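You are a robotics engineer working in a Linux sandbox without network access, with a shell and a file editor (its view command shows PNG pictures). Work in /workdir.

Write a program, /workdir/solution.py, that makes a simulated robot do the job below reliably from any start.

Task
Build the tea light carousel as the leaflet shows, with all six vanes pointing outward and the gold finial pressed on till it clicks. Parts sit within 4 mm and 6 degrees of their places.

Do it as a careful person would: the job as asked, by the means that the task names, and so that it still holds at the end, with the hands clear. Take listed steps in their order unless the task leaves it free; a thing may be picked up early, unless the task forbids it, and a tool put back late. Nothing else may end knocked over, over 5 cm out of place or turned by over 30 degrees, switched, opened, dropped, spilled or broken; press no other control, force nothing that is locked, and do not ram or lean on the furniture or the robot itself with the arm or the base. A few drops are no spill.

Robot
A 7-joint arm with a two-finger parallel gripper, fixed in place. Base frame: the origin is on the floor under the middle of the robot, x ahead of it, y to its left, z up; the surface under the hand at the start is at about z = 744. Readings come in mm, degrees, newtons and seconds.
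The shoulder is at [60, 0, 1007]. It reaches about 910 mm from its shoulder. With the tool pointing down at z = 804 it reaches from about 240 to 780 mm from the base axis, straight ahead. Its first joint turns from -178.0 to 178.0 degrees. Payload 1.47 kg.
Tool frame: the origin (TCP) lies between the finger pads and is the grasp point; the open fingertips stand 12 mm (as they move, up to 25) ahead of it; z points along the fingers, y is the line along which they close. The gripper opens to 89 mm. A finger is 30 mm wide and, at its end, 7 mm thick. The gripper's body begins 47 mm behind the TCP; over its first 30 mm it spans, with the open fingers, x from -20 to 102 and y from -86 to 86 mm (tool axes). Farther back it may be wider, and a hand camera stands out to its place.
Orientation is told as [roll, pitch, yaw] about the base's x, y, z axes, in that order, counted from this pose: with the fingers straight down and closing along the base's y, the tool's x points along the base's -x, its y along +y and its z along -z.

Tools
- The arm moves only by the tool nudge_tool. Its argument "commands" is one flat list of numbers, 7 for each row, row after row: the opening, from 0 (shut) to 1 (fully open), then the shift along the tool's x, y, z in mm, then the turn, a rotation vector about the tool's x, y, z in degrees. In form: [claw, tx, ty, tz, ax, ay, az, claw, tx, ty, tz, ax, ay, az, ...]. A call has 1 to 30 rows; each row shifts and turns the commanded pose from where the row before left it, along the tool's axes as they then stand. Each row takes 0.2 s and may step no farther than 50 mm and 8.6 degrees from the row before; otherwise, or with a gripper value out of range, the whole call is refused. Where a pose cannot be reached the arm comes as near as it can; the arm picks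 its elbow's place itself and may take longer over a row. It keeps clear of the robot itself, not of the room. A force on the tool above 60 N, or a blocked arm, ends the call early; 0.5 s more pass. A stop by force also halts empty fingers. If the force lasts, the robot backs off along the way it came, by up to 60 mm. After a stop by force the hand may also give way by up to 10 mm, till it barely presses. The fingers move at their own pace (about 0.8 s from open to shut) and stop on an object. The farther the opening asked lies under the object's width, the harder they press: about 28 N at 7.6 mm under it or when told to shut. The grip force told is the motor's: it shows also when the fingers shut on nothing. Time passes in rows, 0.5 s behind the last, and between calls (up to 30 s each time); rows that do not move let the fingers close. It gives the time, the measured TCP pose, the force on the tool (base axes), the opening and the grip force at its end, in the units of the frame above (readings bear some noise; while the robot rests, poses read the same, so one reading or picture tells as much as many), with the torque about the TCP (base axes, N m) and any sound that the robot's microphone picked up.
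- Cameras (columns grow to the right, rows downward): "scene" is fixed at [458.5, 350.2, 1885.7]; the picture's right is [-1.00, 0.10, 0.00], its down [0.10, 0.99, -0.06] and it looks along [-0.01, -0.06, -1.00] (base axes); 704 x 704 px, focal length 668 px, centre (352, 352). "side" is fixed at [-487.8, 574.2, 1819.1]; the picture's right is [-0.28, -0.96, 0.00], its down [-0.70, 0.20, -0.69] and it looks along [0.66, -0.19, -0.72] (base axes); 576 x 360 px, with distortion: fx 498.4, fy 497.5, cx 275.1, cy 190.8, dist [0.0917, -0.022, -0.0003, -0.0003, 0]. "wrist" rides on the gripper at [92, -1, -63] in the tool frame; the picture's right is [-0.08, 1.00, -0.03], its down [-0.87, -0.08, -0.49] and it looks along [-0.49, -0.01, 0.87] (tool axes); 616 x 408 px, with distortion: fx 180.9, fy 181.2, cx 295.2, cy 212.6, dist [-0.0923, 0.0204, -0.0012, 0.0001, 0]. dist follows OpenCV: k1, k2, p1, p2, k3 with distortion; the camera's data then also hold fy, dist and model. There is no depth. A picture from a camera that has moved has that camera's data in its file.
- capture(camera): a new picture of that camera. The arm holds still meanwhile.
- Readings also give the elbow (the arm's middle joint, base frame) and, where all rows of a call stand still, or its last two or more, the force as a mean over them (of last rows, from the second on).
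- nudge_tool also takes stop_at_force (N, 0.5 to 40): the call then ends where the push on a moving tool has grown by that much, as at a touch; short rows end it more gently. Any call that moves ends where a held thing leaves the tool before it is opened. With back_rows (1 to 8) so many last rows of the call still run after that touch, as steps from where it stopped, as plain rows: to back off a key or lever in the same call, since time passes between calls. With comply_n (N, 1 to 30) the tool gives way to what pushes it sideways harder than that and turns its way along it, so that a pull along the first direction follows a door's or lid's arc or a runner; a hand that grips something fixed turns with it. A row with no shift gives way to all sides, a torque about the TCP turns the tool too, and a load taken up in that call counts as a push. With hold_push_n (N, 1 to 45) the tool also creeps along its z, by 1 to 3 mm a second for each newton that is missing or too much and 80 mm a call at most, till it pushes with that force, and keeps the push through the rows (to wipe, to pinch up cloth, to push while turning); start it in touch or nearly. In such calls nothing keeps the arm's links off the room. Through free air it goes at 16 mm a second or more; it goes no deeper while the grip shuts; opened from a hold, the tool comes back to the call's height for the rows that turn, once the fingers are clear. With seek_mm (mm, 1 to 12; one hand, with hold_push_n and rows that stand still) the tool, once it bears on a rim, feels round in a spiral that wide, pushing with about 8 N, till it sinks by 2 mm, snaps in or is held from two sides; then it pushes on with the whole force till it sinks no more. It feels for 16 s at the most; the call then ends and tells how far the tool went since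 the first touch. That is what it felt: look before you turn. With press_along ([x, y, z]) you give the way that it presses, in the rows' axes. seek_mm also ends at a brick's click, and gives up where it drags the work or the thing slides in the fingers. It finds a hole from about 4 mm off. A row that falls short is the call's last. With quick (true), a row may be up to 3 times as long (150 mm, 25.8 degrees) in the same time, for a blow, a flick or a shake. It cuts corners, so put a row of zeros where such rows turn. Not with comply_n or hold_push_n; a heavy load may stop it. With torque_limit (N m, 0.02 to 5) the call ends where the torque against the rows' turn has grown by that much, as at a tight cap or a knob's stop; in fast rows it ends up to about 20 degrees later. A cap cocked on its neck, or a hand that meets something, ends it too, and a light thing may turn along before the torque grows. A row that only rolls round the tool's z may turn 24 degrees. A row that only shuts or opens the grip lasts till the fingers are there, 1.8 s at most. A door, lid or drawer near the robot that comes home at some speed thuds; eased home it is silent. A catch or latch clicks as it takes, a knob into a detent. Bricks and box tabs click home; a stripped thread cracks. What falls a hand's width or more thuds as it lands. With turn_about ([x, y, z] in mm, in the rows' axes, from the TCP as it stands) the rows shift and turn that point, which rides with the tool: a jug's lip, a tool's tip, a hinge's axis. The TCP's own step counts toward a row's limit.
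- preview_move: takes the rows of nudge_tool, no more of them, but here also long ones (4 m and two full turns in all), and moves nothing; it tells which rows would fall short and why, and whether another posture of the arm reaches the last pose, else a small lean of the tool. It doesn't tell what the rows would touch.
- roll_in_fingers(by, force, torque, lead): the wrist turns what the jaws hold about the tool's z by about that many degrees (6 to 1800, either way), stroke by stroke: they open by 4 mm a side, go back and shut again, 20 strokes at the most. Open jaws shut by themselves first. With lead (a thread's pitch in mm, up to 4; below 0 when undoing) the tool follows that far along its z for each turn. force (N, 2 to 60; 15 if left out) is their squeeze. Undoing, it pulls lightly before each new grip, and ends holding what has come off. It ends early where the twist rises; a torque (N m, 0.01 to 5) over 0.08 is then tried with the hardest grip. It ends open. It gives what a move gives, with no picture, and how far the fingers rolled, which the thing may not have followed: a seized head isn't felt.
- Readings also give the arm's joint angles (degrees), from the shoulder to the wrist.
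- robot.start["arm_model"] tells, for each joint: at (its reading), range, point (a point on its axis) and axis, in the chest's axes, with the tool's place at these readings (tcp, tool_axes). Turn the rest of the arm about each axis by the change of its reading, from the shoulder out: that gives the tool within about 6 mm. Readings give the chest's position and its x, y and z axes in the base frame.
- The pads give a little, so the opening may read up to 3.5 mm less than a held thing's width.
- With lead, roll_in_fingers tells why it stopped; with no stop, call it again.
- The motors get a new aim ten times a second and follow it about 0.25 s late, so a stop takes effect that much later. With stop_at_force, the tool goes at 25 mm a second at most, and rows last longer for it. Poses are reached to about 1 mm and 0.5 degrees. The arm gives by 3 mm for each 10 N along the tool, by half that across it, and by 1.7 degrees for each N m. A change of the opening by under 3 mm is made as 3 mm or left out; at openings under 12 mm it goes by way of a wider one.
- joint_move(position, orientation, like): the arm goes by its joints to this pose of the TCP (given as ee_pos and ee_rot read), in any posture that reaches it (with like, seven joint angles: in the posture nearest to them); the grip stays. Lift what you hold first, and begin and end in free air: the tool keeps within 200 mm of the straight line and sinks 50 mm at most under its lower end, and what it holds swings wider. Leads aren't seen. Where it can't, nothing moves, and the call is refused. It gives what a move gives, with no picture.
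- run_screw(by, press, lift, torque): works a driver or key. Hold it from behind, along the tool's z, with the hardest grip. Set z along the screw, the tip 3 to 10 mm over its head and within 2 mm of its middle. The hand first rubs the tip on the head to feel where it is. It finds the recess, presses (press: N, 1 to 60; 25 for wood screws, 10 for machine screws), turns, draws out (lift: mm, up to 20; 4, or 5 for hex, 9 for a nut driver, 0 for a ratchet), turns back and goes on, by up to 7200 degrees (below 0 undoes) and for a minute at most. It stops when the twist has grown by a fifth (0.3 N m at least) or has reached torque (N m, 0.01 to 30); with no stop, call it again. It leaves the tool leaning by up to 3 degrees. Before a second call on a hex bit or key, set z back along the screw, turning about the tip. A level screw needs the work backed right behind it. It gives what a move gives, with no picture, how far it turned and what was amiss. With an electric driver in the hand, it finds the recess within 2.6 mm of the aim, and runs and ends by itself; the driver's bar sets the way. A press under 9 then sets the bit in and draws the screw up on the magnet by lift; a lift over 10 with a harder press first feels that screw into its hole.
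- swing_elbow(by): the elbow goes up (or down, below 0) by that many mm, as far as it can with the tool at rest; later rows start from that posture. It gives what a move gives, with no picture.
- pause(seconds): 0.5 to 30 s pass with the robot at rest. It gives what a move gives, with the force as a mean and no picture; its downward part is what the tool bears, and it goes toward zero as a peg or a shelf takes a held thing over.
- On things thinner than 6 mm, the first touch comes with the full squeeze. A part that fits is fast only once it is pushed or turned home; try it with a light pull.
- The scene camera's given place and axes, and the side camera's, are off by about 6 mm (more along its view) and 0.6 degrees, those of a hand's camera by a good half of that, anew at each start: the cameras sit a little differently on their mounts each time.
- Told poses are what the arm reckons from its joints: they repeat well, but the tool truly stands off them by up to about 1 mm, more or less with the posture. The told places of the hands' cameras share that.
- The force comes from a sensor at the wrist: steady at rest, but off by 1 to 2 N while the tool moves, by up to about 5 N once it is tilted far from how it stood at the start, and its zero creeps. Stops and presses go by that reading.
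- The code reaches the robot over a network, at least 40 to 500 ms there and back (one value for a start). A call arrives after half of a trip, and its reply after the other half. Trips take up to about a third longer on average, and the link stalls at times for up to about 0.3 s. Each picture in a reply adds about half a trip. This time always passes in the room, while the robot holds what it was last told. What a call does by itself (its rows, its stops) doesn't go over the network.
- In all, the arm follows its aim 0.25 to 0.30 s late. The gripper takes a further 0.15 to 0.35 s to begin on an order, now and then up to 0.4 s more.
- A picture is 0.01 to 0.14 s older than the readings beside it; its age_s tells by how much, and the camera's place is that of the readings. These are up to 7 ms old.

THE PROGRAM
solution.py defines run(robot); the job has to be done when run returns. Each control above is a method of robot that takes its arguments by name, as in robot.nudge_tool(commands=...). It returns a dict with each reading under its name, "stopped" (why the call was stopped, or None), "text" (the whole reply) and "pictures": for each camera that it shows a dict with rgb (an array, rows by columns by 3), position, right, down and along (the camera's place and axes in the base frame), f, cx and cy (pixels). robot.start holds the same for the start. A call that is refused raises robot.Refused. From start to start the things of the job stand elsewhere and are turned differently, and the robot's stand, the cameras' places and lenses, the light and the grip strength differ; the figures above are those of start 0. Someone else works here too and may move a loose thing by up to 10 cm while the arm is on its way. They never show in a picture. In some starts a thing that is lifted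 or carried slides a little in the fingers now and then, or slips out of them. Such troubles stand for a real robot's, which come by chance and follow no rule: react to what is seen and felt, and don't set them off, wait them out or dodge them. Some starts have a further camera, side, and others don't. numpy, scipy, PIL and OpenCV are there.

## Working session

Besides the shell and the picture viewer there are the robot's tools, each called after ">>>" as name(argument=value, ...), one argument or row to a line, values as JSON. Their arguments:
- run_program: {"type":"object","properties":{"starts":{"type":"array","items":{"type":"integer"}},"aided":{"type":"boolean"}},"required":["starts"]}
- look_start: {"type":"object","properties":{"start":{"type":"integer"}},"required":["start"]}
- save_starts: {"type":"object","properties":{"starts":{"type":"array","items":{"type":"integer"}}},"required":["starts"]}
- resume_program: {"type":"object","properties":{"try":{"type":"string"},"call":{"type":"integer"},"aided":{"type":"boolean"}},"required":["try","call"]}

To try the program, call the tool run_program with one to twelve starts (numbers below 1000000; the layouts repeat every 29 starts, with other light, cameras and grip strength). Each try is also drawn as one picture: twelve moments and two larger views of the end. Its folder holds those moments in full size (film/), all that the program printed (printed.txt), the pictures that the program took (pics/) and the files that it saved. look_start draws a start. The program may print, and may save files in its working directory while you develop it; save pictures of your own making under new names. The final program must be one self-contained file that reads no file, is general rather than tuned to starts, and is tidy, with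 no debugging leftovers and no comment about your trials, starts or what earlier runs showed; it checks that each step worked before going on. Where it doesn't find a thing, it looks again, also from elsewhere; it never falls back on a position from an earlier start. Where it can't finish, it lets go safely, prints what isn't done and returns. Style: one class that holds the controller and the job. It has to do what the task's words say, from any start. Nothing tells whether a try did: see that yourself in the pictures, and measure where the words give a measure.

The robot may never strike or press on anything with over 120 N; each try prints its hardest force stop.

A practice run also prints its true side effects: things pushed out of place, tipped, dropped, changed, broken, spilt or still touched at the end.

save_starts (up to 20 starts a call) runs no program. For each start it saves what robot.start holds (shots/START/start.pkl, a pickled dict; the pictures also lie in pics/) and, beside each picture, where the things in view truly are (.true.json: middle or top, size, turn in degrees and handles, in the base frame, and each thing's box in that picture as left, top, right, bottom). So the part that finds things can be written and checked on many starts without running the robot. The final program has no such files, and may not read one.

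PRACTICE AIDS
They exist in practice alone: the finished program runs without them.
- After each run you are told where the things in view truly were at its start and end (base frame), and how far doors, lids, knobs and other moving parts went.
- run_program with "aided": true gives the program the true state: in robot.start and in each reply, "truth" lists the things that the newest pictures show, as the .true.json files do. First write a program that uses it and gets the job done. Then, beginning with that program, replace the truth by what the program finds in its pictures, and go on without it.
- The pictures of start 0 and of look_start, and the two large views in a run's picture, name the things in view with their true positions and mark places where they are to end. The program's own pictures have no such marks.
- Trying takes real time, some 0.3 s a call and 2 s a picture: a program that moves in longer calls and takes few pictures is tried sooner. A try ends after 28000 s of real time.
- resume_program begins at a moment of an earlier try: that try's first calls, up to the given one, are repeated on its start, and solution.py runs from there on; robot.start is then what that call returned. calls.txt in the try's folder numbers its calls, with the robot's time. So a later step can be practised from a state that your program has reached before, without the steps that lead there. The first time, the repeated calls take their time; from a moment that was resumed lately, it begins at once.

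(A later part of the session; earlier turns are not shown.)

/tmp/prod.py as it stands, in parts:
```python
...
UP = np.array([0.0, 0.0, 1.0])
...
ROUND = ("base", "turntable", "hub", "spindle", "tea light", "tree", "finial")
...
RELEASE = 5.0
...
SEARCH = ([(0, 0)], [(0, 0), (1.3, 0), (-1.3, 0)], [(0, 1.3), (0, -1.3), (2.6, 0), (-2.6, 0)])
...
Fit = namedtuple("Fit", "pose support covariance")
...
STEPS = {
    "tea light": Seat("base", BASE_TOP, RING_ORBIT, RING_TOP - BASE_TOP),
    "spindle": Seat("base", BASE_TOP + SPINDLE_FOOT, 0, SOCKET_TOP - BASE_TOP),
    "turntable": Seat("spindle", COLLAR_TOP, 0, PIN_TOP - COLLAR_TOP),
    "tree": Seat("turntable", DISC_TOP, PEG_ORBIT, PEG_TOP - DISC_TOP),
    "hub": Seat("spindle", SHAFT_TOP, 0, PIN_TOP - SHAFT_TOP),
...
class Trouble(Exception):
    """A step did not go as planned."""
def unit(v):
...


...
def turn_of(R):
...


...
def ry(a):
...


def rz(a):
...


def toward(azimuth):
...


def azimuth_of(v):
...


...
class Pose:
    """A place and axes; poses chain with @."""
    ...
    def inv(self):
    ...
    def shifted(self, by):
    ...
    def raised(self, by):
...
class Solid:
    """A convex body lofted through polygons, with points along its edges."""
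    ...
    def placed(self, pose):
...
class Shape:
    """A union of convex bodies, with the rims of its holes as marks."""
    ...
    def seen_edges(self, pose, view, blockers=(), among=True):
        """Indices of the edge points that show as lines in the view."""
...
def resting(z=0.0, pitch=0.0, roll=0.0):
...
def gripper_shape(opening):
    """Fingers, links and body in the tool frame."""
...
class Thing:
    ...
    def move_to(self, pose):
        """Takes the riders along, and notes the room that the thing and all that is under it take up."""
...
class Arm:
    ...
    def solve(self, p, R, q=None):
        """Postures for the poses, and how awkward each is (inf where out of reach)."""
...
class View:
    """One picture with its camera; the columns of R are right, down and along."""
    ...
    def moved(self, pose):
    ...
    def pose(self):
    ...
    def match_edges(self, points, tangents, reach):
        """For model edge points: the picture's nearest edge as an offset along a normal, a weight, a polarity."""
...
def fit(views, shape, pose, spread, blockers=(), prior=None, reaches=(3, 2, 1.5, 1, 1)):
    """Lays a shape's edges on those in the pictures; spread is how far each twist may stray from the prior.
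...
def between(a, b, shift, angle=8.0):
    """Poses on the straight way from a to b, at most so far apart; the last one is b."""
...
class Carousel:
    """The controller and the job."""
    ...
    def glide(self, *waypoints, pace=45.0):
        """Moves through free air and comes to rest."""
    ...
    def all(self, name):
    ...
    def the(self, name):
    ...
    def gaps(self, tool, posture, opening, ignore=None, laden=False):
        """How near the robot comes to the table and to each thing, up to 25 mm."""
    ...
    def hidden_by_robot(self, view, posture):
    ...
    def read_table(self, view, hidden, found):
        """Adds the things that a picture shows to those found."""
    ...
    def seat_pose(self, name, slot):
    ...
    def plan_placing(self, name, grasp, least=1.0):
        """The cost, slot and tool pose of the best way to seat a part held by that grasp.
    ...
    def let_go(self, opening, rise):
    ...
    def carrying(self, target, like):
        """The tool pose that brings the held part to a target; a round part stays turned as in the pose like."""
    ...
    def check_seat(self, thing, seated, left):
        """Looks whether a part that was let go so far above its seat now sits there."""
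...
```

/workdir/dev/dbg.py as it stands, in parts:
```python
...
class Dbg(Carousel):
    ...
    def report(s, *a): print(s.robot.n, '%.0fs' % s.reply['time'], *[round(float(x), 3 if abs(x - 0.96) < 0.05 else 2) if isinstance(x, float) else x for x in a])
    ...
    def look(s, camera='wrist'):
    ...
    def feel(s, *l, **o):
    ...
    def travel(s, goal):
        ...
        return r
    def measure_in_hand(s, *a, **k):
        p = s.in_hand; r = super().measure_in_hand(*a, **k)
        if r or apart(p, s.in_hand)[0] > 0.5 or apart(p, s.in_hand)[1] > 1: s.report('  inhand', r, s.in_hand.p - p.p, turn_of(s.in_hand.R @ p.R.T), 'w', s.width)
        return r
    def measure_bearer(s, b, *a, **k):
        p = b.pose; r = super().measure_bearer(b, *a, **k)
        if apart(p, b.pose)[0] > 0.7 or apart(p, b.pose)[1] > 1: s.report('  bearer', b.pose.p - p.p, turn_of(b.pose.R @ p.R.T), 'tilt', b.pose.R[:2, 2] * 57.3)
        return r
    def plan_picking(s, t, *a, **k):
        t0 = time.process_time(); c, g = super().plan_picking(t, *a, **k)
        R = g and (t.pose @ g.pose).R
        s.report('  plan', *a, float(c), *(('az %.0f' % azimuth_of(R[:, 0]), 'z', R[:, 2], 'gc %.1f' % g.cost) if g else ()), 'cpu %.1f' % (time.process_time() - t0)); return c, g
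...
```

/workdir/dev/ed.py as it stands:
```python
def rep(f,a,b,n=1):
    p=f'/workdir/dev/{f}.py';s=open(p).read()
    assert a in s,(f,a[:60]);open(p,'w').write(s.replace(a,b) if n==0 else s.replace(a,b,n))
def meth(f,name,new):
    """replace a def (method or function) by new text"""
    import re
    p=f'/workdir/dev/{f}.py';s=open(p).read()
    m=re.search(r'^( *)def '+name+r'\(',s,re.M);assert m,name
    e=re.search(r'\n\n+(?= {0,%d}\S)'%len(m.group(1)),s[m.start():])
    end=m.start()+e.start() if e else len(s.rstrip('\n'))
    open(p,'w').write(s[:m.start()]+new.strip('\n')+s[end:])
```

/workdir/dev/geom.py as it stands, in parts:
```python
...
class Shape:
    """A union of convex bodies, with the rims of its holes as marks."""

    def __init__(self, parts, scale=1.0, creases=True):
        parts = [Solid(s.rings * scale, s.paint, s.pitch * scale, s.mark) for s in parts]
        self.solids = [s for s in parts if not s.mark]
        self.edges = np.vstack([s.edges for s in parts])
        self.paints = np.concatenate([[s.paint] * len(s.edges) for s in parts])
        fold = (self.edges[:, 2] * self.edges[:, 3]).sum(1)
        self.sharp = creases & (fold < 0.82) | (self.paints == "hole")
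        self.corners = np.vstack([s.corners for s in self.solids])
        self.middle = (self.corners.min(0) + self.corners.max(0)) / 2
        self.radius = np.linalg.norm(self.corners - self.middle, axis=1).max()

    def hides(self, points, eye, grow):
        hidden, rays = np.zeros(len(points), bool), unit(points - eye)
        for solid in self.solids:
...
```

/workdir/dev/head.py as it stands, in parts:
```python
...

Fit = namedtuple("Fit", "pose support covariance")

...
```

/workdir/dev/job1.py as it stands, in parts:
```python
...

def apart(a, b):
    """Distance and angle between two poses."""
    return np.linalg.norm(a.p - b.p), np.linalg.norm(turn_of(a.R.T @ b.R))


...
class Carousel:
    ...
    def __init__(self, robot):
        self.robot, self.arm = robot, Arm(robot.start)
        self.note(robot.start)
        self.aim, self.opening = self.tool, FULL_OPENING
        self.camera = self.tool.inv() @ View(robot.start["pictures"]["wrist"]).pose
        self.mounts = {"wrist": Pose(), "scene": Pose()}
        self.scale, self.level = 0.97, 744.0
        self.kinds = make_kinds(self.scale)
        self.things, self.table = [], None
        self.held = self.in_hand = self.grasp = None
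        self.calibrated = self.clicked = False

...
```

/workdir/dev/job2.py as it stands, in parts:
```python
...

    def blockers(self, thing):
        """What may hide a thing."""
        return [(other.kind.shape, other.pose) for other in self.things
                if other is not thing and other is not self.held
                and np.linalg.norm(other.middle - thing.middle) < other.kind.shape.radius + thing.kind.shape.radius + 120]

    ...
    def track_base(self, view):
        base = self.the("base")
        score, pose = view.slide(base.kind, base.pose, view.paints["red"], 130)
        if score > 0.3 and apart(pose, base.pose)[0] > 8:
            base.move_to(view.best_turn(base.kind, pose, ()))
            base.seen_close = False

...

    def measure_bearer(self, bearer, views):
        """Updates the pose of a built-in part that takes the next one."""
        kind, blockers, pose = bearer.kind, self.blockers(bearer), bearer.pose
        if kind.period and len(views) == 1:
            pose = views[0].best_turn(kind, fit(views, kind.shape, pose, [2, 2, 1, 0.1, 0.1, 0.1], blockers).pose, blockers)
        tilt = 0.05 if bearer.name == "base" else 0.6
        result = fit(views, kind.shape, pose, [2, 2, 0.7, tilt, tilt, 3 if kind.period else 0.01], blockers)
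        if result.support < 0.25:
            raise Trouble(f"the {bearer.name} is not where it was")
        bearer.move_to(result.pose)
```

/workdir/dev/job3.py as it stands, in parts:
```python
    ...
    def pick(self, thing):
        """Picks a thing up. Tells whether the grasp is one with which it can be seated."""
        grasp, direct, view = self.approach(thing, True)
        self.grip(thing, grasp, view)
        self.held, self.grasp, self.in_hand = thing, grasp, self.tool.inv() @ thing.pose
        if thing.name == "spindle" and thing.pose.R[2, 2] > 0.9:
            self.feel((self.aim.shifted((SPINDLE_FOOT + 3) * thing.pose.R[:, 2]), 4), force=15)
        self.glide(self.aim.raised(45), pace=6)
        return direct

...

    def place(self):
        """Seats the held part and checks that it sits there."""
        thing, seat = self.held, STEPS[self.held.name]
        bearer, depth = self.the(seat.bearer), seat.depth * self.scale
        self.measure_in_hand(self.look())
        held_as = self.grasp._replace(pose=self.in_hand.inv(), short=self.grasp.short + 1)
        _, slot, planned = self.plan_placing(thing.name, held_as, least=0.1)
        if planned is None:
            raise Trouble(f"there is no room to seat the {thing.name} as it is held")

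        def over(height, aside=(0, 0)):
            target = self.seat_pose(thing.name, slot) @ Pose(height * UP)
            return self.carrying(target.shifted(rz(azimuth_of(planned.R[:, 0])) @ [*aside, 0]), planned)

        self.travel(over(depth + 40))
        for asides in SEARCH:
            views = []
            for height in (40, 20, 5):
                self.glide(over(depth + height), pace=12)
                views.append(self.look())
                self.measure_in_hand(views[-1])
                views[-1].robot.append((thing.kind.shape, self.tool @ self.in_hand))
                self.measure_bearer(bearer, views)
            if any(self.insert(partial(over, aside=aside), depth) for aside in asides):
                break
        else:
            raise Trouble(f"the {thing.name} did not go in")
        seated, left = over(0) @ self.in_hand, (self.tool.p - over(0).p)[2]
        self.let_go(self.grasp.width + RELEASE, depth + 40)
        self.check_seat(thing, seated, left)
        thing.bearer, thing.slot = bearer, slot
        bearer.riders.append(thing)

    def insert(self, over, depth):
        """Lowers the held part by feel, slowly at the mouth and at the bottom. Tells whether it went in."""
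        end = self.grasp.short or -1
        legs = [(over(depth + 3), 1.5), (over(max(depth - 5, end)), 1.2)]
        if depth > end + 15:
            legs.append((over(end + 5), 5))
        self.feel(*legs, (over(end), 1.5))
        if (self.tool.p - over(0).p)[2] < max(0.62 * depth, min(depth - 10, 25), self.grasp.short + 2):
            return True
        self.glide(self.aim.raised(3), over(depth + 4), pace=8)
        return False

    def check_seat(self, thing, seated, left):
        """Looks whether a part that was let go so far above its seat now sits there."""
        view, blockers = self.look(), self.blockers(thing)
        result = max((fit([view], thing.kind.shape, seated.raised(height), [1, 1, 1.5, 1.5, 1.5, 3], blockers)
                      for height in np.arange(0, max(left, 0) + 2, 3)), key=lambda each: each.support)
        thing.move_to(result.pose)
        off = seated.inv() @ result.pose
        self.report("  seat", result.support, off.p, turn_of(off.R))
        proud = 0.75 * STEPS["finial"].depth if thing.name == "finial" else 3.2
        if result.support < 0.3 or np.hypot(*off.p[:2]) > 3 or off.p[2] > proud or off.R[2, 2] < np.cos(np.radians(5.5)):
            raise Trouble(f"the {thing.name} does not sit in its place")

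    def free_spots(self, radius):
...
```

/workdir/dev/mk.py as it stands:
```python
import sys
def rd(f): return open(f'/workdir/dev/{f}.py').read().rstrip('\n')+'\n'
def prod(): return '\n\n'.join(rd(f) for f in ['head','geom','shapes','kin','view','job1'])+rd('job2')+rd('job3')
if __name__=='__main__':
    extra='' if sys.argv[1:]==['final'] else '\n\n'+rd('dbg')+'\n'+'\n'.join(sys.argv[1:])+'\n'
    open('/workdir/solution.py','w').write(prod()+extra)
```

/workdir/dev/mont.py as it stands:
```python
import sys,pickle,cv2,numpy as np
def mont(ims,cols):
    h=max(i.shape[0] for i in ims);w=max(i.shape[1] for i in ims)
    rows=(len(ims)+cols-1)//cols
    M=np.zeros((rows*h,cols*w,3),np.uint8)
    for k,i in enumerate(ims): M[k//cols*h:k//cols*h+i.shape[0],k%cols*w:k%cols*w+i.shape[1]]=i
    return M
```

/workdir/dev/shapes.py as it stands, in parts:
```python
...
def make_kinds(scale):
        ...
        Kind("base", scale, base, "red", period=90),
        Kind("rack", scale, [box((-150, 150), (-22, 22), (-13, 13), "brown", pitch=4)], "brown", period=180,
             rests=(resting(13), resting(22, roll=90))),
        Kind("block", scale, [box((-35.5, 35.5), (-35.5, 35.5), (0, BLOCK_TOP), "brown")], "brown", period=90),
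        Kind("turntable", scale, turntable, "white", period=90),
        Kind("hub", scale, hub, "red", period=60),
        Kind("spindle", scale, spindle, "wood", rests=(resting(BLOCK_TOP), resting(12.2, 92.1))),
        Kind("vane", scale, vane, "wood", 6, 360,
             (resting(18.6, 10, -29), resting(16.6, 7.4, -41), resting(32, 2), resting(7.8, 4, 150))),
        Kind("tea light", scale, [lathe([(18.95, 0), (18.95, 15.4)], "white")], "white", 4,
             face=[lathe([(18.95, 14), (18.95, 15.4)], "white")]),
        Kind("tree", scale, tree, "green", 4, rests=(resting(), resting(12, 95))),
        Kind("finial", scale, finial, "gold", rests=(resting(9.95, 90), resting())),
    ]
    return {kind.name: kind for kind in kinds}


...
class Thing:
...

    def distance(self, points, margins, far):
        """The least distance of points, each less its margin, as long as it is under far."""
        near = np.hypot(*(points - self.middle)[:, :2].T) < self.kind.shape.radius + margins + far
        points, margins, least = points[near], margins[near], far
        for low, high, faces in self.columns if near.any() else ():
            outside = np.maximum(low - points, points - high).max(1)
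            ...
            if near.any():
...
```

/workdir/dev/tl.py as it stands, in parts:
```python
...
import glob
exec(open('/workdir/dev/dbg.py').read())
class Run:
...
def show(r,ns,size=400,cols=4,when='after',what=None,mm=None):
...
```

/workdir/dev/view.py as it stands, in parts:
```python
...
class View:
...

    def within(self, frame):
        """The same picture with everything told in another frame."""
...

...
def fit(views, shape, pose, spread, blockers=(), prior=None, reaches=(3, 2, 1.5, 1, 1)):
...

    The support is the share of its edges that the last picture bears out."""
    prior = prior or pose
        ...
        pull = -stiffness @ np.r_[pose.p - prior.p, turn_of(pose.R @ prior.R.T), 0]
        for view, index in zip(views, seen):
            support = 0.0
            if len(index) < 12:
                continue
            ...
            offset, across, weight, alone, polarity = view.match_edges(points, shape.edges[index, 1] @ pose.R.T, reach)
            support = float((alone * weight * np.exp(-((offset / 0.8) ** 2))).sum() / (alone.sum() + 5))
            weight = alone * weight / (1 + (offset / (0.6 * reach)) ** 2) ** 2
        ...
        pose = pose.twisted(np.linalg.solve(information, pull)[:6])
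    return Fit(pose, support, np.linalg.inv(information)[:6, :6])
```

View /workdir/v/a.png

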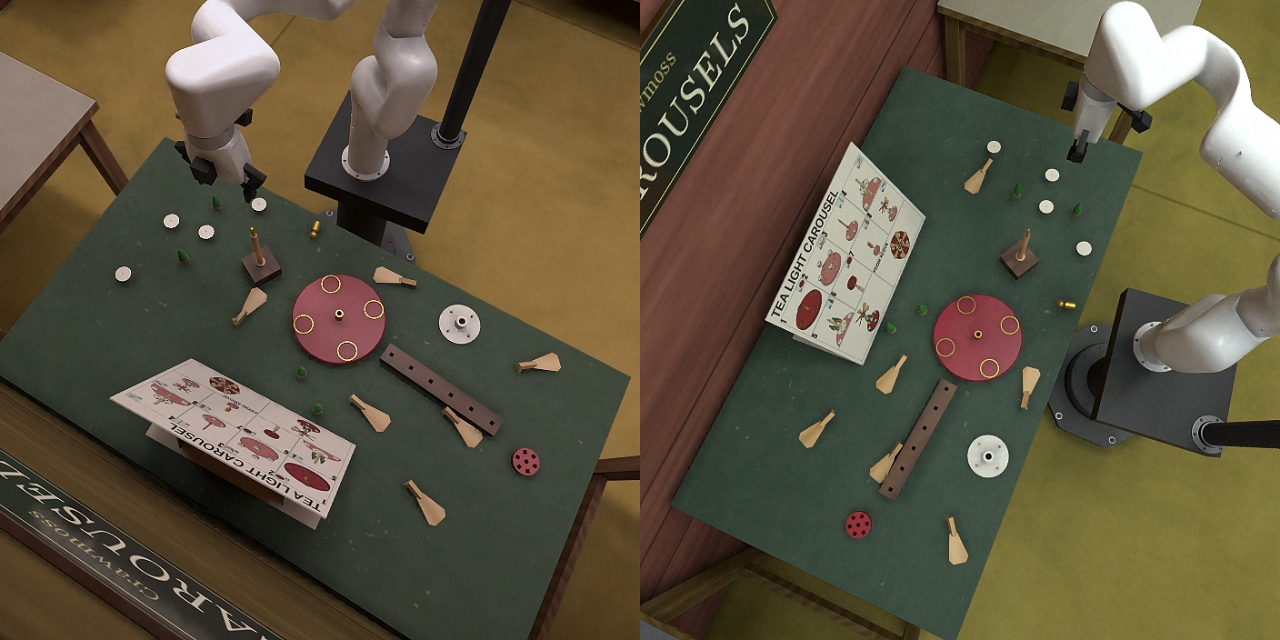

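```bash
cd /workdir && nproc && cat > dev/t3.py <<'E'
exec(open('/workdir/dev/tl.py').read())
import time
from multiprocessing import Pool
class R: pass
def one(i):
    r=R();r.start=pickle.load(open(f'shots/{i}/start.pkl','rb'));j=Carousel(r);v=View(r.start['pictures']['scene'])
    hid=j.hidden_by_robot(v,j.joints);found=[];j.read_table(v,hid,found);j.things=found
    return [(t.name,t.pose.p,t.pose.R) for t in found],({k.name:k.count-len(j.all(k.name)) for k in j.kinds.values() if k.count!=len(j.all(k.name))},[(t.name,round(float(t.pose.R[2,2]),2)) for t in found if t.pose.R[2,2]<0.7 and t.name!='finial' or t.name=='finial' and t.pose.R[2,2]>0.5])
I=sorted(int(d) for d in os.listdir('shots'))
with Pool() as p: res=p.map(one,I)
for i,(w,m) in zip(I,res):
    if m[0] or m[1]: print(i,*m)
pickle.dump({i:w for i,(w,m) in zip(I,res)},open('/tmp/t3.pkl','wb'))
E
OMP_NUM_THREADS=1 python3 dev/t3.py; ./dev/x "
W=pickle.load(open('/tmp/t3.pkl','rb'));ims=[]
for i,w in W.items():
    v=View(pickle.load(open(f'shots/{i}/start.pkl','rb'))['pictures']['scene'])
    T=[np.array(t['centre']) for f in glob.glob(f'shots/{i}/pics/*.true.json') for t in json.load(open(f))['things'] if t['name']=='wooden vane']
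    for n,p,R in w:
        c=Pose(p,R)([46,0,-3])
        if n=='vane' and min(np.linalg.norm((c-t)[:2]) for t in T)>35:
            a=toward(azimuth_of(R[:,0]));b=np.cross(UP,a)
            A,B=np.meshgrid(np.arange(-66,62,1/1.5),np.arange(33,-33,-1/1.5));px=v.project(c+A[...,None]*a+B[...,None]*b).astype(np.float32)
            im=np.clip(cv2.remap(v.rgb,px[...,0],px[...,1],cv2.INTER_CUBIC),0,255).astype(np.uint8)[:,:,::-1].copy();cv2.putText(im,'%d %.2f'%(i,R[2,2]),(2,12),0,0.4,(0,255,255));ims.append(im)
print(len(ims));cv2.imwrite('v/a.png',mont(ims,8))"
```

```text
2
0 {'tea light': 1} []
1 {'tea light': 1, 'tree': 1} []
2 {'base': 1, 'rack': 1, 'hub': 1, 'vane': 6} []
4 {'rack': 1, 'turntable': 1, 'vane': 2, 'tea light': 1} []
5 {'rack': 1, 'turntable': 1, 'vane': 2} []
6 {'base': 1, 'turntable': 1, 'tea light': 1} []
7 {'base': 1, 'rack': 1, 'turntable': 1, 'hub': 1, 'vane': 3, 'tree': 1, 'finial': 1} [('spindle', -0.04)]
8 {'turntable': 1, 'vane': 1} []
9 {'hub': 1, 'vane': 1} []
10 {'rack': 1, 'turntable': 1, 'hub': 1, 'vane': 1, 'tea light': 1} []
11 {'base': 1, 'rack': 1, 'turntable': 1, 'hub': 1, 'spindle': 1, 'vane': 2} [('finial', 1.0)]
12 {'base': 1, 'rack': 1, 'vane': 4} []
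13 {'base': 1, 'turntable': 1, 'vane': 3, 'tea light': 1} [('rack', 0.0)]
14 {'vane': 2} []
15 {'hub': 1, 'tea light': 3, 'tree': 2} []
16 {'base': 1, 'block': 1, 'vane': 1, 'tea light': 2, 'tree': 2} [('spindle', -0.04)]
17 {'base': 1, 'turntable': 1, 'vane': 1, 'tea light': 1, 'finial': 1} []
18 {'turntable': 1} []
19 {'base': 1, 'block': 1, 'turntable': 1, 'hub': 1, 'vane': 3, 'tree': 2} [('spindle', -0.04)]
31 {'tea light': 2, 'tree': 1, 'finial': 1} []
32 {'base': 1, 'vane': 1, 'tree': 1} []
33 {'turntable': 1} []
34 {'vane': 2} []
35 {'rack': 1, 'turntable': 1, 'vane': 2, 'finial': 1} []
36 {'vane': 1} []
38 {'tea light': 1, 'tree': 1} [('finial', 1.0)]
39 {'turntable': 1} []
41 {'vane': 2} []
42 {'hub': 1, 'tea light': 1, 'tree': 2} [('rack', 0.0)]
43 {'tea light': 1} []
44 {'vane': 1} []
45 {'rack': 1, 'tree': 2} []
46 {'base': 1, 'block': 1, 'vane': 2, 'tea light': 2, 'tree': 1} [('spindle', -0.04)]
47 {'rack': 1, 'turntable': 1, 'vane': 3} []
48 {'vane': 2} []
63
```

View /workdir/v/a.png

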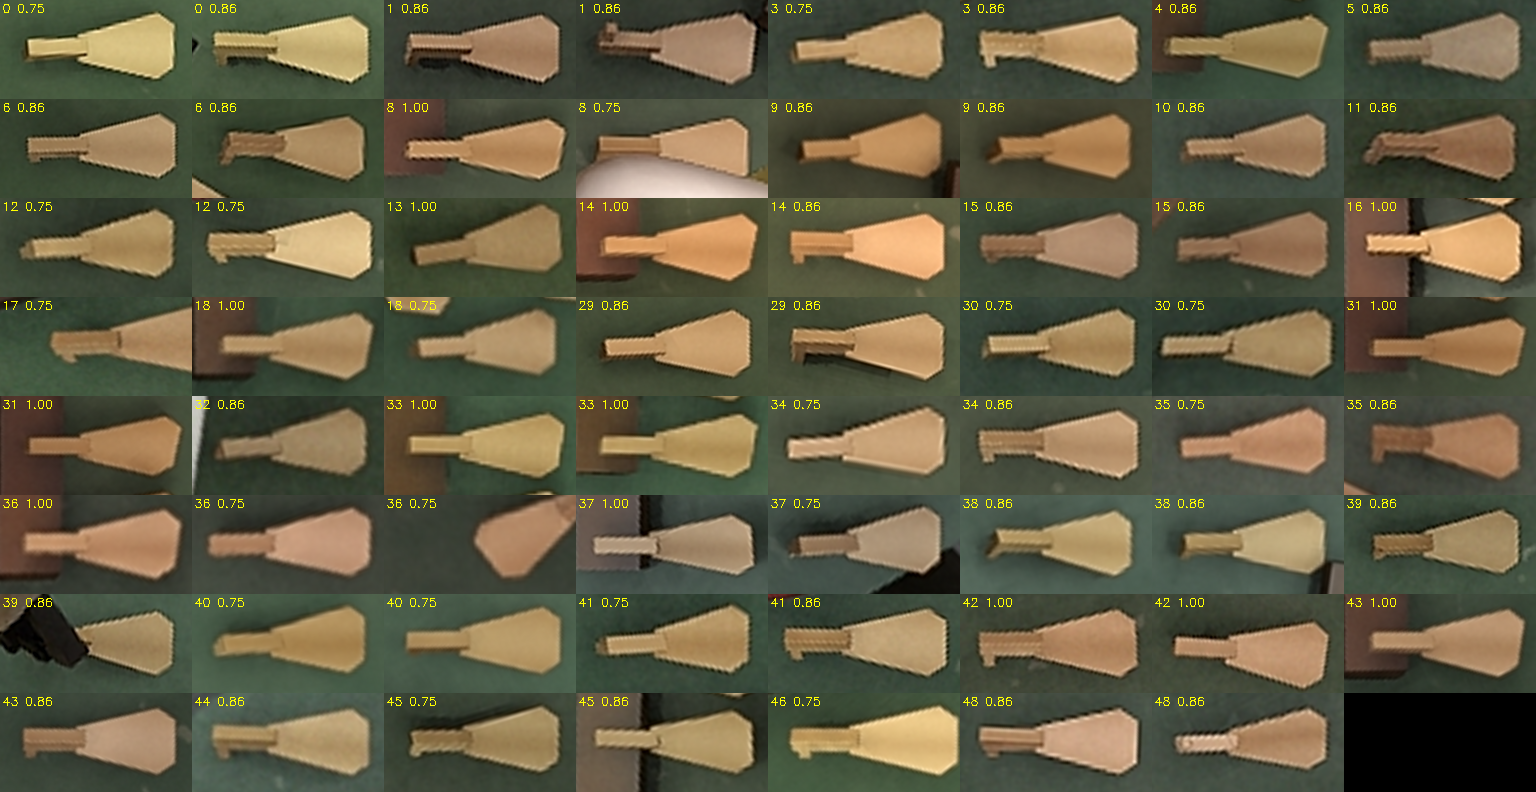

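```bash
cd /workdir && ./dev/x "
K=make_kinds(1.0)
def stable(name,dens=None):
    S=K[name].shape.solids;V=[];C=[]
    for s in S:
        h=ConvexHull(s.corners);tet=s.corners[h.simplices]-s.middle;vol=np.abs(np.linalg.det(tet))/6
        V.append(vol.sum()*(dens or {}).get(s.paint,1));C.append(s.middle+(tet.sum(1)/4*vol[:,None]).sum(0)/vol.sum())
    com=np.average(C,0,V);pts=K[name].shape.corners;h=ConvexHull(pts);out=[]
    for eq in np.unique(h.equations.round(4),axis=0):
        n=eq[:3];on=pts[np.abs(pts@n+eq[3])<0.03];a=unit(np.cross(n,[0.3,0.5,0.8]));b=np.cross(n,a)
        m=cv2.pointPolygonTest(cv2.convexHull(np.c_[on@a,on@b].astype(np.float32)),(float(com@a),float(com@b)),True)
        u=-n
        if m>-1.5: out.append((round(-eq[3],1),round(np.degrees(-np.arcsin(u[0])),1),round(np.degrees(np.arctan2(u[1],u[2])),1),round(m,1),round(-(com@n+eq[3]),1),round(np.degrees(np.arccos(u[2])),1)))
    return com,np.array(out)
print(*stable('vane'),sep='\n')
for n in ('tree','spindle','turntable','finial'):
    c,o=stable(n);print(n,c,np.unique(o[:,[0,5]].round(0),axis=0).tolist())
R=Run((13,1));j,v1=R.at(155,'after');_,v2=R.at(157);t=min(j.all('vane'),key=lambda t:np.linalg.norm(t.pose.p-j.tool.p))
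h=azimuth_of(t.pose.R[:,0])
for z,p,r,*_ in stable('vane')[1]:
    rest=resting(z*j.scale,p,r);pose=Pose([*t.middle[:2],j.level],rz(h))@rest.shifted(-rest(t.kind.shape.middle)*[1,1,0])
    sc,pose=max((v1.slide(t.kind,Pose(t.middle,rz(a))@pose.shifted(-t.middle),v1.paints['wood'],30) for a in range(-12,13,3)),key=lambda s:s[0])
    f=fit([v1],t.kind.shape,pose,SLIDING);g=fit([v1,v2],t.kind.shape,f.pose,[3,3,3,5,5,5]);u=g.pose.R[2]
    print(z,p,r,'| %.2f %.2f %.2f'%(sc,f.support,g.support),np.array([(g.pose.p[2]-j.level)/j.scale,np.degrees(-np.arcsin(u[0])),np.degrees(np.arctan2(u[1],u[2]))]))
"; grep -h -B1 -A1 "left the\|inhand True" runs/011_start4/printed.txt runs/010_start4/printed.txt | sed 's/  */ /g' | cut -c1-150 | head -60
```

```text
[39.65 -0.   -0.6 ]
[[   4.9  -90.  -180.     5.    44.6   90. ]
 [   5.7  -81.3    0.     1.5   44.8   81.4]
 [   8.    -9.5 -120.    -1.5   14.8  119.6]
 [   5.7   -9.3   90.    -1.    12.1   90. ]
 [   6.5   -7.4  -79.8    2.6   11.6   79.9]
 [   7.7   -0.   132.9    0.2    8.1  132.9]
 [   7.     0.   165.3    1.7    7.6  165.3]
 [  12.     0.   -59.2   -0.7   11.7   59.2]
 [  13.4    2.1  -53.8   -1.4   11.6   53.8]
 [  10.2    4.3  156.5   -0.4    7.7  156.1]
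 [  10.6    4.5  143.2   -0.8    8.   142.9]
 [  11.4    6.   150.    -0.2    7.8  149.5]
 [  16.3    7.2  -41.     0.5   10.9   41.5]
 [  18.1    9.8  -30.     1.6   10.8   31.4]
 [ 100.    90.   180.     0.5   60.3   90. ]]
tree [-0.    0.   18.47] [[0.0, 0.0], [13.0, 98.0], [13.0, 99.0], [58.0, 180.0]]
spindle [ 0.   -0.   64.35] [[12.0, 92.0], [34.0, 0.0], [171.0, 180.0]]
turntable [0.   0.   5.88] [[-0.0, 0.0], [28.0, 180.0], [30.0, 149.0], [30.0, 150.0], [30.0, 151.0], [30.0, 152.0], [31.0, 152.0], [49.0, 90.0]]
finial [ 0.    0.   19.95] [[-0.0, 0.0], [10.0, 90.0], [44.0, 172.0], [45.0, 180.0]]
4.9 -90.0 -180.0 | 0.29 0.07 0.04 [   5.23  -89.19 -159.71]
5.7 -81.3 0.0 | 0.25 0.08 0.04 [  4.98 -81.05   6.69]
8.0 -9.5 -120.0 | 0.59 0.29 0.20 [   8.8    -8.67 -118.72]
5.7 -9.3 90.0 | 0.66 0.29 0.31 [  1.83 -11.72  82.16]
6.5 -7.4 -79.8 | 0.65 0.28 0.25 [  3.92  -7.25 -86.25]
7.7 -0.0 132.9 | 0.69 0.21 0.29 [  6.01   0.37 140.08]
7.0 0.0 165.3 | 0.74 0.55 0.65 [  9.26   0.68 165.99]
12.0 0.0 -59.2 | 0.68 0.16 0.22 [ 10.84   2.38 -54.47]
13.4 2.1 -53.8 | 0.70 0.26 0.08 [ 10.29   2.45 -49.34]
10.2 4.3 156.5 | 0.74 0.42 0.40 [  9.64   3.46 157.37]
10.6 4.5 143.2 | 0.70 0.40 0.36 [ 10.83   5.17 145.97]
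11.4 6.0 150.0 | 0.72 0.31 0.40 [ 11.04   5.99 153.2 ]
16.3 7.2 -41.0 | 0.71 0.39 0.36 [ 11.78   5.64 -35.63]
18.1 9.8 -30.0 | 0.71 0.49 0.36 [ 14.64   7.86 -29.5 ]
100.0 90.0 180.0 | 0.27 0.12 0.08 [100.18  89.71 129.14]
43 83s fingers 32.86 36.8 9.3 F [-0.1, -0.1, 0.1]
 ! 44 stopped in row 10: the held thing left the tool [] [0.0, -0.1, 0.1]
tea light (4 to go): the tea light left the fingers.
45 88s feel True off [ 0.1 -0.1 0. ] F [0.0, -0.2, -0.1]
--
101 178s inhand False [-0.56 0.93 -0.17] [-0.07 -0.04 0.03] w 36.8
105 186s inhand True [-0.43 0.11 2.08] [-0.17 -0.88 0.08] w 36.8
110 192s feel True off [ 0.56 -0.15 1.59] F [-0.3, -0.4, 2.1]
--
122 211s inhand False [-0.54 0.28 -0.05] [-0.14 0.4 0.04] w 36.8
126 221s inhand True [-1.71 0.15 3.84] [ 0.44 -4.25 -0.44] w 36.8
 ! 131 stopped in row 9: touch [] [-0.1, -0.5, -0.2]
--
188 327s feel True off [-0.29 0.03 0.5 ] F [-0.3, -0.5, -0.1]
 ! 189 stopped in row 8: the held thing left the tool [] [-0.3, -0.4, 0.0]
193 335s survey {}
--
203 357s inhand False [ 0.04 0.25 -0.18] [-0.19 1.47 0.16] w 21.2
207 368s inhand True [3.81 0.23 1.04] [-0.35 1.22 0.52] w 21.2
207 368s bearer [-0.54 -0.1 -1.16] [ 0. -0.21 0.67] tilt [ 0.01 -0.05]
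```

```bash
cd /workdir && python3 - <<'E'
exec(open('dev/ed.py').read())
rep('geom','''    """A union of convex bodies, with the rims of its holes as marks."""

    def __init__(self, parts, scale=1.0, creases=True):
        parts = [Solid(s.rings * scale, s.paint, s.pitch * scale, s.mark) for s in parts]
        self.solids = [s for s in parts if not s.mark]
        self.edges = np.vstack([s.edges for s in parts])
        self.paints = np.concatenate([[s.paint] * len(s.edges) for s in parts])
''','''    """A union of convex bodies, with the rims of its holes as marks. Edges count up to span from its axis."""

    def __init__(self, parts, scale=1.0, creases=True, span=np.inf):
        self.parts = [Solid(s.rings * scale, s.paint, s.pitch * scale, s.mark) for s in parts]
        self.solids = [s for s in self.parts if not s.mark]
        edges = np.vstack([s.edges for s in self.parts])
        paints = np.concatenate([[s.paint] * len(s.edges) for s in self.parts])
        near = np.hypot(*edges[:, 0, :2].T) < span
        self.edges, self.paints = edges[near], paints[near]
''')
rep('shapes','''    def distance(self, points, margins, far):''','''    def with_riders(self):
        """The shape of the thing together with what sits on it."""
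        riders = [solid.placed(self.pose.inv() @ rider.pose) for rider in self.riders for solid in rider.kind.shape.solids]
        return Shape(self.kind.shape.parts + riders, span=self.kind.shape.radius + 20)

    def distance(self, points, margins, far):''')
rep('shapes','(resting(18.6, 10, -29), resting(16.6, 7.4, -41), resting(32, 2), resting(7.8, 4, 150))),',
 '''(resting(18.6, 10, -29), resting(16.6, 7.4, -41), resting(32, 2), resting(6.5, -7.4, -80),
              resting(7.2, 0, 165.3), resting(7.7, 0, 133))),''')
rep('shapes','resting(12, 95)','resting(13.1, 98.4)')
rep('head','"pose support covariance")','"pose support supports covariance")')
rep('view','''    The support is the share of its edges that the last picture bears out."""''','''    A support is the share of its edges that a picture bears out; the last picture's is given apart."""''')
rep('view','''        for view, index in zip(views, seen):
            support = 0.0
''','''        supports = np.zeros(len(views))
        for number, (view, index) in enumerate(zip(views, seen)):
''')
rep('view','support = float((alone * weight * np.exp(-((offset / 0.8) ** 2))).sum() / (alone.sum() + 5))','supports[number] = (alone * weight * np.exp(-((offset / 0.8) ** 2))).sum() / (alone.sum() + 5)')
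rep('view','Fit(pose, support, np','Fit(pose, supports[-1], supports, np')
meth('view','best_turn','''
    def best_turn(self, kind, pose, blockers, shape=None):
        """The turn of a round thing about its axis at which its holes, pegs, rings or, in its shape, riders show."""
        shape, period, scores = shape or kind.shape, 360 if shape else kind.period, []
        angles = np.arange(-period / 2, period / 2, 2.5)
        for turned in (pose @ Pose(R=rz(angle)) for angle in angles):
            index = shape.seen_edges(turned, self, [*self.robot, *blockers], shape.paints != kind.paint)
            if len(index) < 12:
                scores.append(0)
                continue
            offset, _, weight, _, _ = self.match_edges(turned(shape.edges[index, 0]), shape.edges[index, 1] @ turned.R.T, 1.5)
            scores.append((weight * np.exp(-((offset / 1.5) ** 2))).sum() / (len(index) + 10))
        return pose @ Pose(R=rz(angles[np.argmax(scores - np.abs(angles) / 5000)]))
''')
rep('view','''    def within(self, frame):''','''    def behind(self, blockers):
        """The same picture with more that stands in the way."""
        other = copy.copy(self)
        other.robot = [*self.robot, *blockers]
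        return other

    def within(self, frame):''')
rep('job1','''def apart(a, b):''','''def beside(pose, ahead, across):
    """A tool pose shifted on its level, toward its camera and along the way its fingers close."""
    side = unit(pose.R[:, 1] * [1, 1, 0])
    return pose.shifted(ahead * np.cross(UP, side) + across * side)


def apart(a, b):''')
rep('job1','self.held = self.in_hand = self.grasp = None','self.held = self.in_hand = self.grasp = self.hold = None')
meth('job2','blockers','''
    def blockers(self, thing, but=()):
        """What may hide a thing."""
        return [(other.kind.shape, other.pose) for other in self.things if other not in (thing, self.held, *but)
                and np.linalg.norm(other.middle - thing.middle) < other.kind.shape.radius + thing.kind.shape.radius + 120]
''')
meth('job2','measure_in_hand','''
    def look_at_hold(self):
        """Takes a picture and updates how the held part sits in the fingers.

        The part counts as slid when a new pose suits this picture better and the hold's first picture worse."""
        view, shape = self.look(), self.held.kind.shape
        self.held.move_to(self.tool @ self.in_hand)
        now = view.behind(self.blockers(self.held)).within(self.tool)
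        first, pose = self.hold = self.hold or (now, self.in_hand)
        result = fit([first, now], shape, self.in_hand, [0.3, 0.8, 0.3, 0.8, 0.5, 0.8], prior=pose)
        if first is not now:
            starts = [Pose([ahead, 0, down], ry(tipped)) @ result.pose
                      for ahead, down in ((0, 0), (2, 2), (-2, -2), (-3, 3), (0, 5), (4, 5)) for tipped in (-6, 0, 6)]
            free = max((fit([now], shape, start, [4, 0.5, 4, 1, 6, 1], reaches=(4, 3, 2, 1.5, 1, 1)) for start in starts),
                       key=lambda each: each.support)
            gain = fit([first, now], shape, free.pose, [1] * 6, reaches=(1,)).supports - result.supports
            if gain[1] > 0.06 and gain[1] - gain[0] > 0.2:
                result, self.hold = free, (now, free.pose)
            self.gain = gain, result.support
            if result.support < 0.2:
                raise Trouble(f"the {self.held.name} sits badly in the fingers")
        self.in_hand = result.pose
        return view.behind([(shape, self.tool @ self.in_hand)])

    def lookouts(self, bearer, over):
        """Clear poses to either side of a tool pose, from which the hand and its load hide the least of the bearer."""
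        shape, blockers, camera = bearer.with_riders(), self.blockers(bearer, bearer.riders), self.hold[0]
        least = min(8, self.gaps(over, self.joints, self.width, laden=True).min() - 0.5)

        def clear(pose):
            way = between(over, pose, 12)
            postures, awkward = self.arm.solve([each.p for each in way], [each.R for each in way], self.joints)
            return np.isfinite(awkward).all() and all(self.gaps(each, posture, self.width, laden=True).min() >= least
                                                      for each, posture in zip(way, postures))

        def merit(pose):
            hand_and_load = [(gripper_shape(round(self.width)), pose), (self.held.kind.shape, pose @ self.in_hand)]
            seen = shape.seen_edges(bearer.pose, camera.moved(pose @ camera.pose), hand_and_load + blockers)
            return len(seen) * (120 + abs((pose.p - over.p) @ over.R[:, 1]) - (pose.p - over.p)[2])

        for side in (1, -1):
            poses = [beside(over, ahead, side * across).raised(higher)
                     for ahead, across, higher in product((-40, 0, 40), (0, 30, 60), (0, 25))]
            yield next(filter(clear, sorted(poses, key=merit, reverse=True)), over)
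''')
meth('job2','measure_bearer','''
    def measure_bearer(self, bearer, views):
        """Updates the pose of a built-in part that takes the next one; it has some play and may have spun."""
        kind, shape, blockers = bearer.kind, bearer.with_riders(), self.blockers(bearer, bearer.riders)
        tilt = 0.6 if bearer.bearer else 0.05

        def fitted(pose):
            height = self.seat_pose(bearer.name, 0).p[2] if bearer.bearer else self.level
            upright = Pose([*pose.p[:2], height], rz(azimuth_of(pose.R[:, 0])))
            return fit(views, shape, pose, [2, 2, 0.3, tilt, tilt, 3 if kind.period else 0.01], blockers, upright,
                       reaches=(4, 3, 2, 1.5, 1, 1))

        results = [fitted(bearer.pose)]
        if results[0].supports.max() < 0.5:
            results += [fitted(bearer.pose.shifted(4 * toward(azimuth))) for azimuth in range(0, 360, 60)]
        if kind.period and len(views) < 3:
            pose = max(results, key=lambda each: each.supports.sum()).pose
            results += [fitted(view.best_turn(kind, pose, blockers, shape if bearer.bearer else None)) for view in views]
        result = max(results, key=lambda each: each.supports.sum() + 0.05 * (each is results[0]))
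        self.gain = result.supports
        if result.supports.max() < 0.3:
            raise Trouble(f"the {bearer.name} is not where it was")
        bearer.move_to(result.pose)
''')
rep('job3','''        self.held, self.grasp, self.in_hand = thing, grasp, self.tool.inv() @ thing.pose
''','''        self.held, self.grasp, self.in_hand, self.hold = thing, grasp, self.tool.inv() @ thing.pose, None
        self.look_at_hold()
''')
meth('job3','place','''
    def place(self):
        """Seats the held part and checks that it sits there."""
        thing, seat = self.held, STEPS[self.held.name]
        bearer, depth = self.the(seat.bearer), seat.depth * self.scale
        held_as = self.grasp._replace(pose=self.in_hand.inv(), short=self.grasp.short + 1)
        _, slot, planned = self.plan_placing(thing.name, held_as, least=0.1)
        if planned is None:
            raise Trouble(f"there is no room to seat the {thing.name} as it is held")

        def over(height, aside=(0, 0)):
            return beside(self.carrying(self.seat_pose(thing.name, slot) @ Pose(height * UP), planned), *aside)

        self.travel(over(depth + 40))
        for asides in SEARCH:
            views = []
            for pose in list(self.lookouts(bearer, over(depth + 40))):
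                self.glide(over(depth + 40), pose, pace=25)
                views.append(self.look_at_hold())
            self.measure_bearer(bearer, views)
            self.glide(over(depth + 40), over(depth + 20), over(depth + 12), over(depth + 7), pace=25)
            self.measure_bearer(bearer, views + [self.look_at_hold()])
            if any(self.insert(partial(over, aside=aside), depth) for aside in asides):
                break
        else:
            raise Trouble(f"the {thing.name} did not go in")
        seated, left = over(0) @ self.in_hand, (self.tool.p - over(0).p)[2]
        self.let_go(self.grasp.width + RELEASE, depth + 40)
        self.check_seat(thing, seated, left)
        thing.bearer, thing.slot = bearer, slot
        bearer.riders.append(thing)
''')
meth('job3','insert','''
    def insert(self, over, depth):
        """Lowers the held part by feel, slowly at the mouth and at the bottom. Tells whether it went in."""
        def left():
            return (self.tool.p - over(0).p)[2]

        end = self.grasp.short or -2
        legs = [(over(depth + 3), 2), (over(max(depth - 5, end)), 1.2)]
        if depth > end + 15:
            legs.append((over(end + 6), 5))
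        if not self.feel(*legs, (over(end), 1.5)) and end + 4.5 < left() < depth - 2:
            self.feel((over(end), 1.5), force=9)
        enough = 3 if self.held.name == "vane" else max(0.62 * depth, min(depth - 10, 25), self.grasp.short + 2)
        if left() < enough:
            return True
        self.glide(self.aim.raised(3), over(depth + 4), pace=8)
        return False
''')
rep('job3','''        if result.support < 0.3 or np.hypot(*off.p[:2]) > 3 or off.p[2] > proud or off.R[2, 2] < np.cos(np.radians(5.5)):
            raise Trouble(f"the {thing.name} does not sit in its place")
''','''        if result.support < 0.3 or np.hypot(*off.p[:2]) > 4 or off.p[2] > proud or off.R[2, 2] < np.cos(np.radians(6)):
            raise Trouble(f"the {thing.name} does not sit in its place")
        thing.move_to(seated @ Pose(R=rz(azimuth_of(off.R[:, 0]) if thing.name in ROUND else 0)))
''')
meth('dbg','measure_in_hand','''
    def look_at_hold(s):
        p, h = s.in_hand, s.hold; s.gain = ()
        try: return super().look_at_hold()
        finally:
            r = bool(h) and s.hold is not h
            if r or apart(p, s.in_hand)[0] > 0.5 or apart(p, s.in_hand)[1] > 1 or s.gain and s.gain[1] < 0.45: s.report('  inhand', r, s.in_hand.p - p.p, turn_of(s.in_hand.R @ p.R.T), *s.gain)
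    def measure_bearer(s, b, *a, **k):
        p = b.pose
        try: return super().measure_bearer(b, *a, **k)
        finally: s.report('  bearer', b.pose.p - p.p, turn_of(b.pose.R @ p.R.T), 'tilt', b.pose.R[:2, 2] * 57.3, s.gain)
''') if 0 else None
s=open('dev/dbg.py').read();a=s.index('    def measure_in_hand');b=s.index('    def plan_picking')
open('dev/dbg.py','w').write(s[:a]+'''    def look_at_hold(s):
        p, h = s.in_hand, s.hold; s.gain = ()
        try: return super().look_at_hold()
        finally:
            r = bool(h) and s.hold is not h
            if r or apart(p, s.in_hand)[0] > 0.5 or apart(p, s.in_hand)[1] > 1 or s.gain and s.gain[1] < 0.45: s.report('  inhand', r, s.in_hand.p - p.p, turn_of(s.in_hand.R @ p.R.T), *s.gain)
    def measure_bearer(s, b, *a, **k):
        p = b.pose
        try: return super().measure_bearer(b, *a, **k)
        finally: s.report('  bearer', b.pose.p - p.p, turn_of(b.pose.R @ p.R.T), 'tilt', b.pose.R[:2, 2] * 57.3, s.gain)
'''+s[b:])
s=open('dev/q').read()
s=s.replace("if k=='inhand' and max(map(abs,nums[1:7]))<2: continue","if k=='inhand' and 'False' in l and max(map(abs,nums[1:7]))<2 and (len(nums)<8 or nums[-1]>0.4): continue")
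s=s.replace("if k=='bearer' and max(map(abs,nums[1:7]))<2: continue","if k=='bearer' and max(map(abs,nums[1:7]))<2.5 and max(nums[9:])>0.5: continue")
open('dev/q','w').write(s)
E
python3 dev/mk.py; ./dev/x "
import time
R=Run((13,3));j,v=R.at(218);j.hold=(v.within(j.tool),j.in_hand);b=j.the('hub');t=time.time()
for p in j.lookouts(b,j.tool): print(j.tool.inv()(p.p),time.time()-t)
j.look=lambda:v;w=j.look_at_hold();print(j.gain,time.time()-t)
j.measure_bearer(b,[w,w]);print(time.time()-t)"
```

```text
[-0.13 59.93 -2.92] 0.06484627723693848
[  0.13 -59.93   2.92] 0.12290668487548828
(array([0.04, 0.04]), np.float64(0.653952147014145)) 0.386096715927124
218 0s   bearer [-1.38 -0.73 -2.23] [ 1.26 -3.52  1.78] tilt [-1.71  0.21] [0.7 0.7]
1.2194344997406006
```

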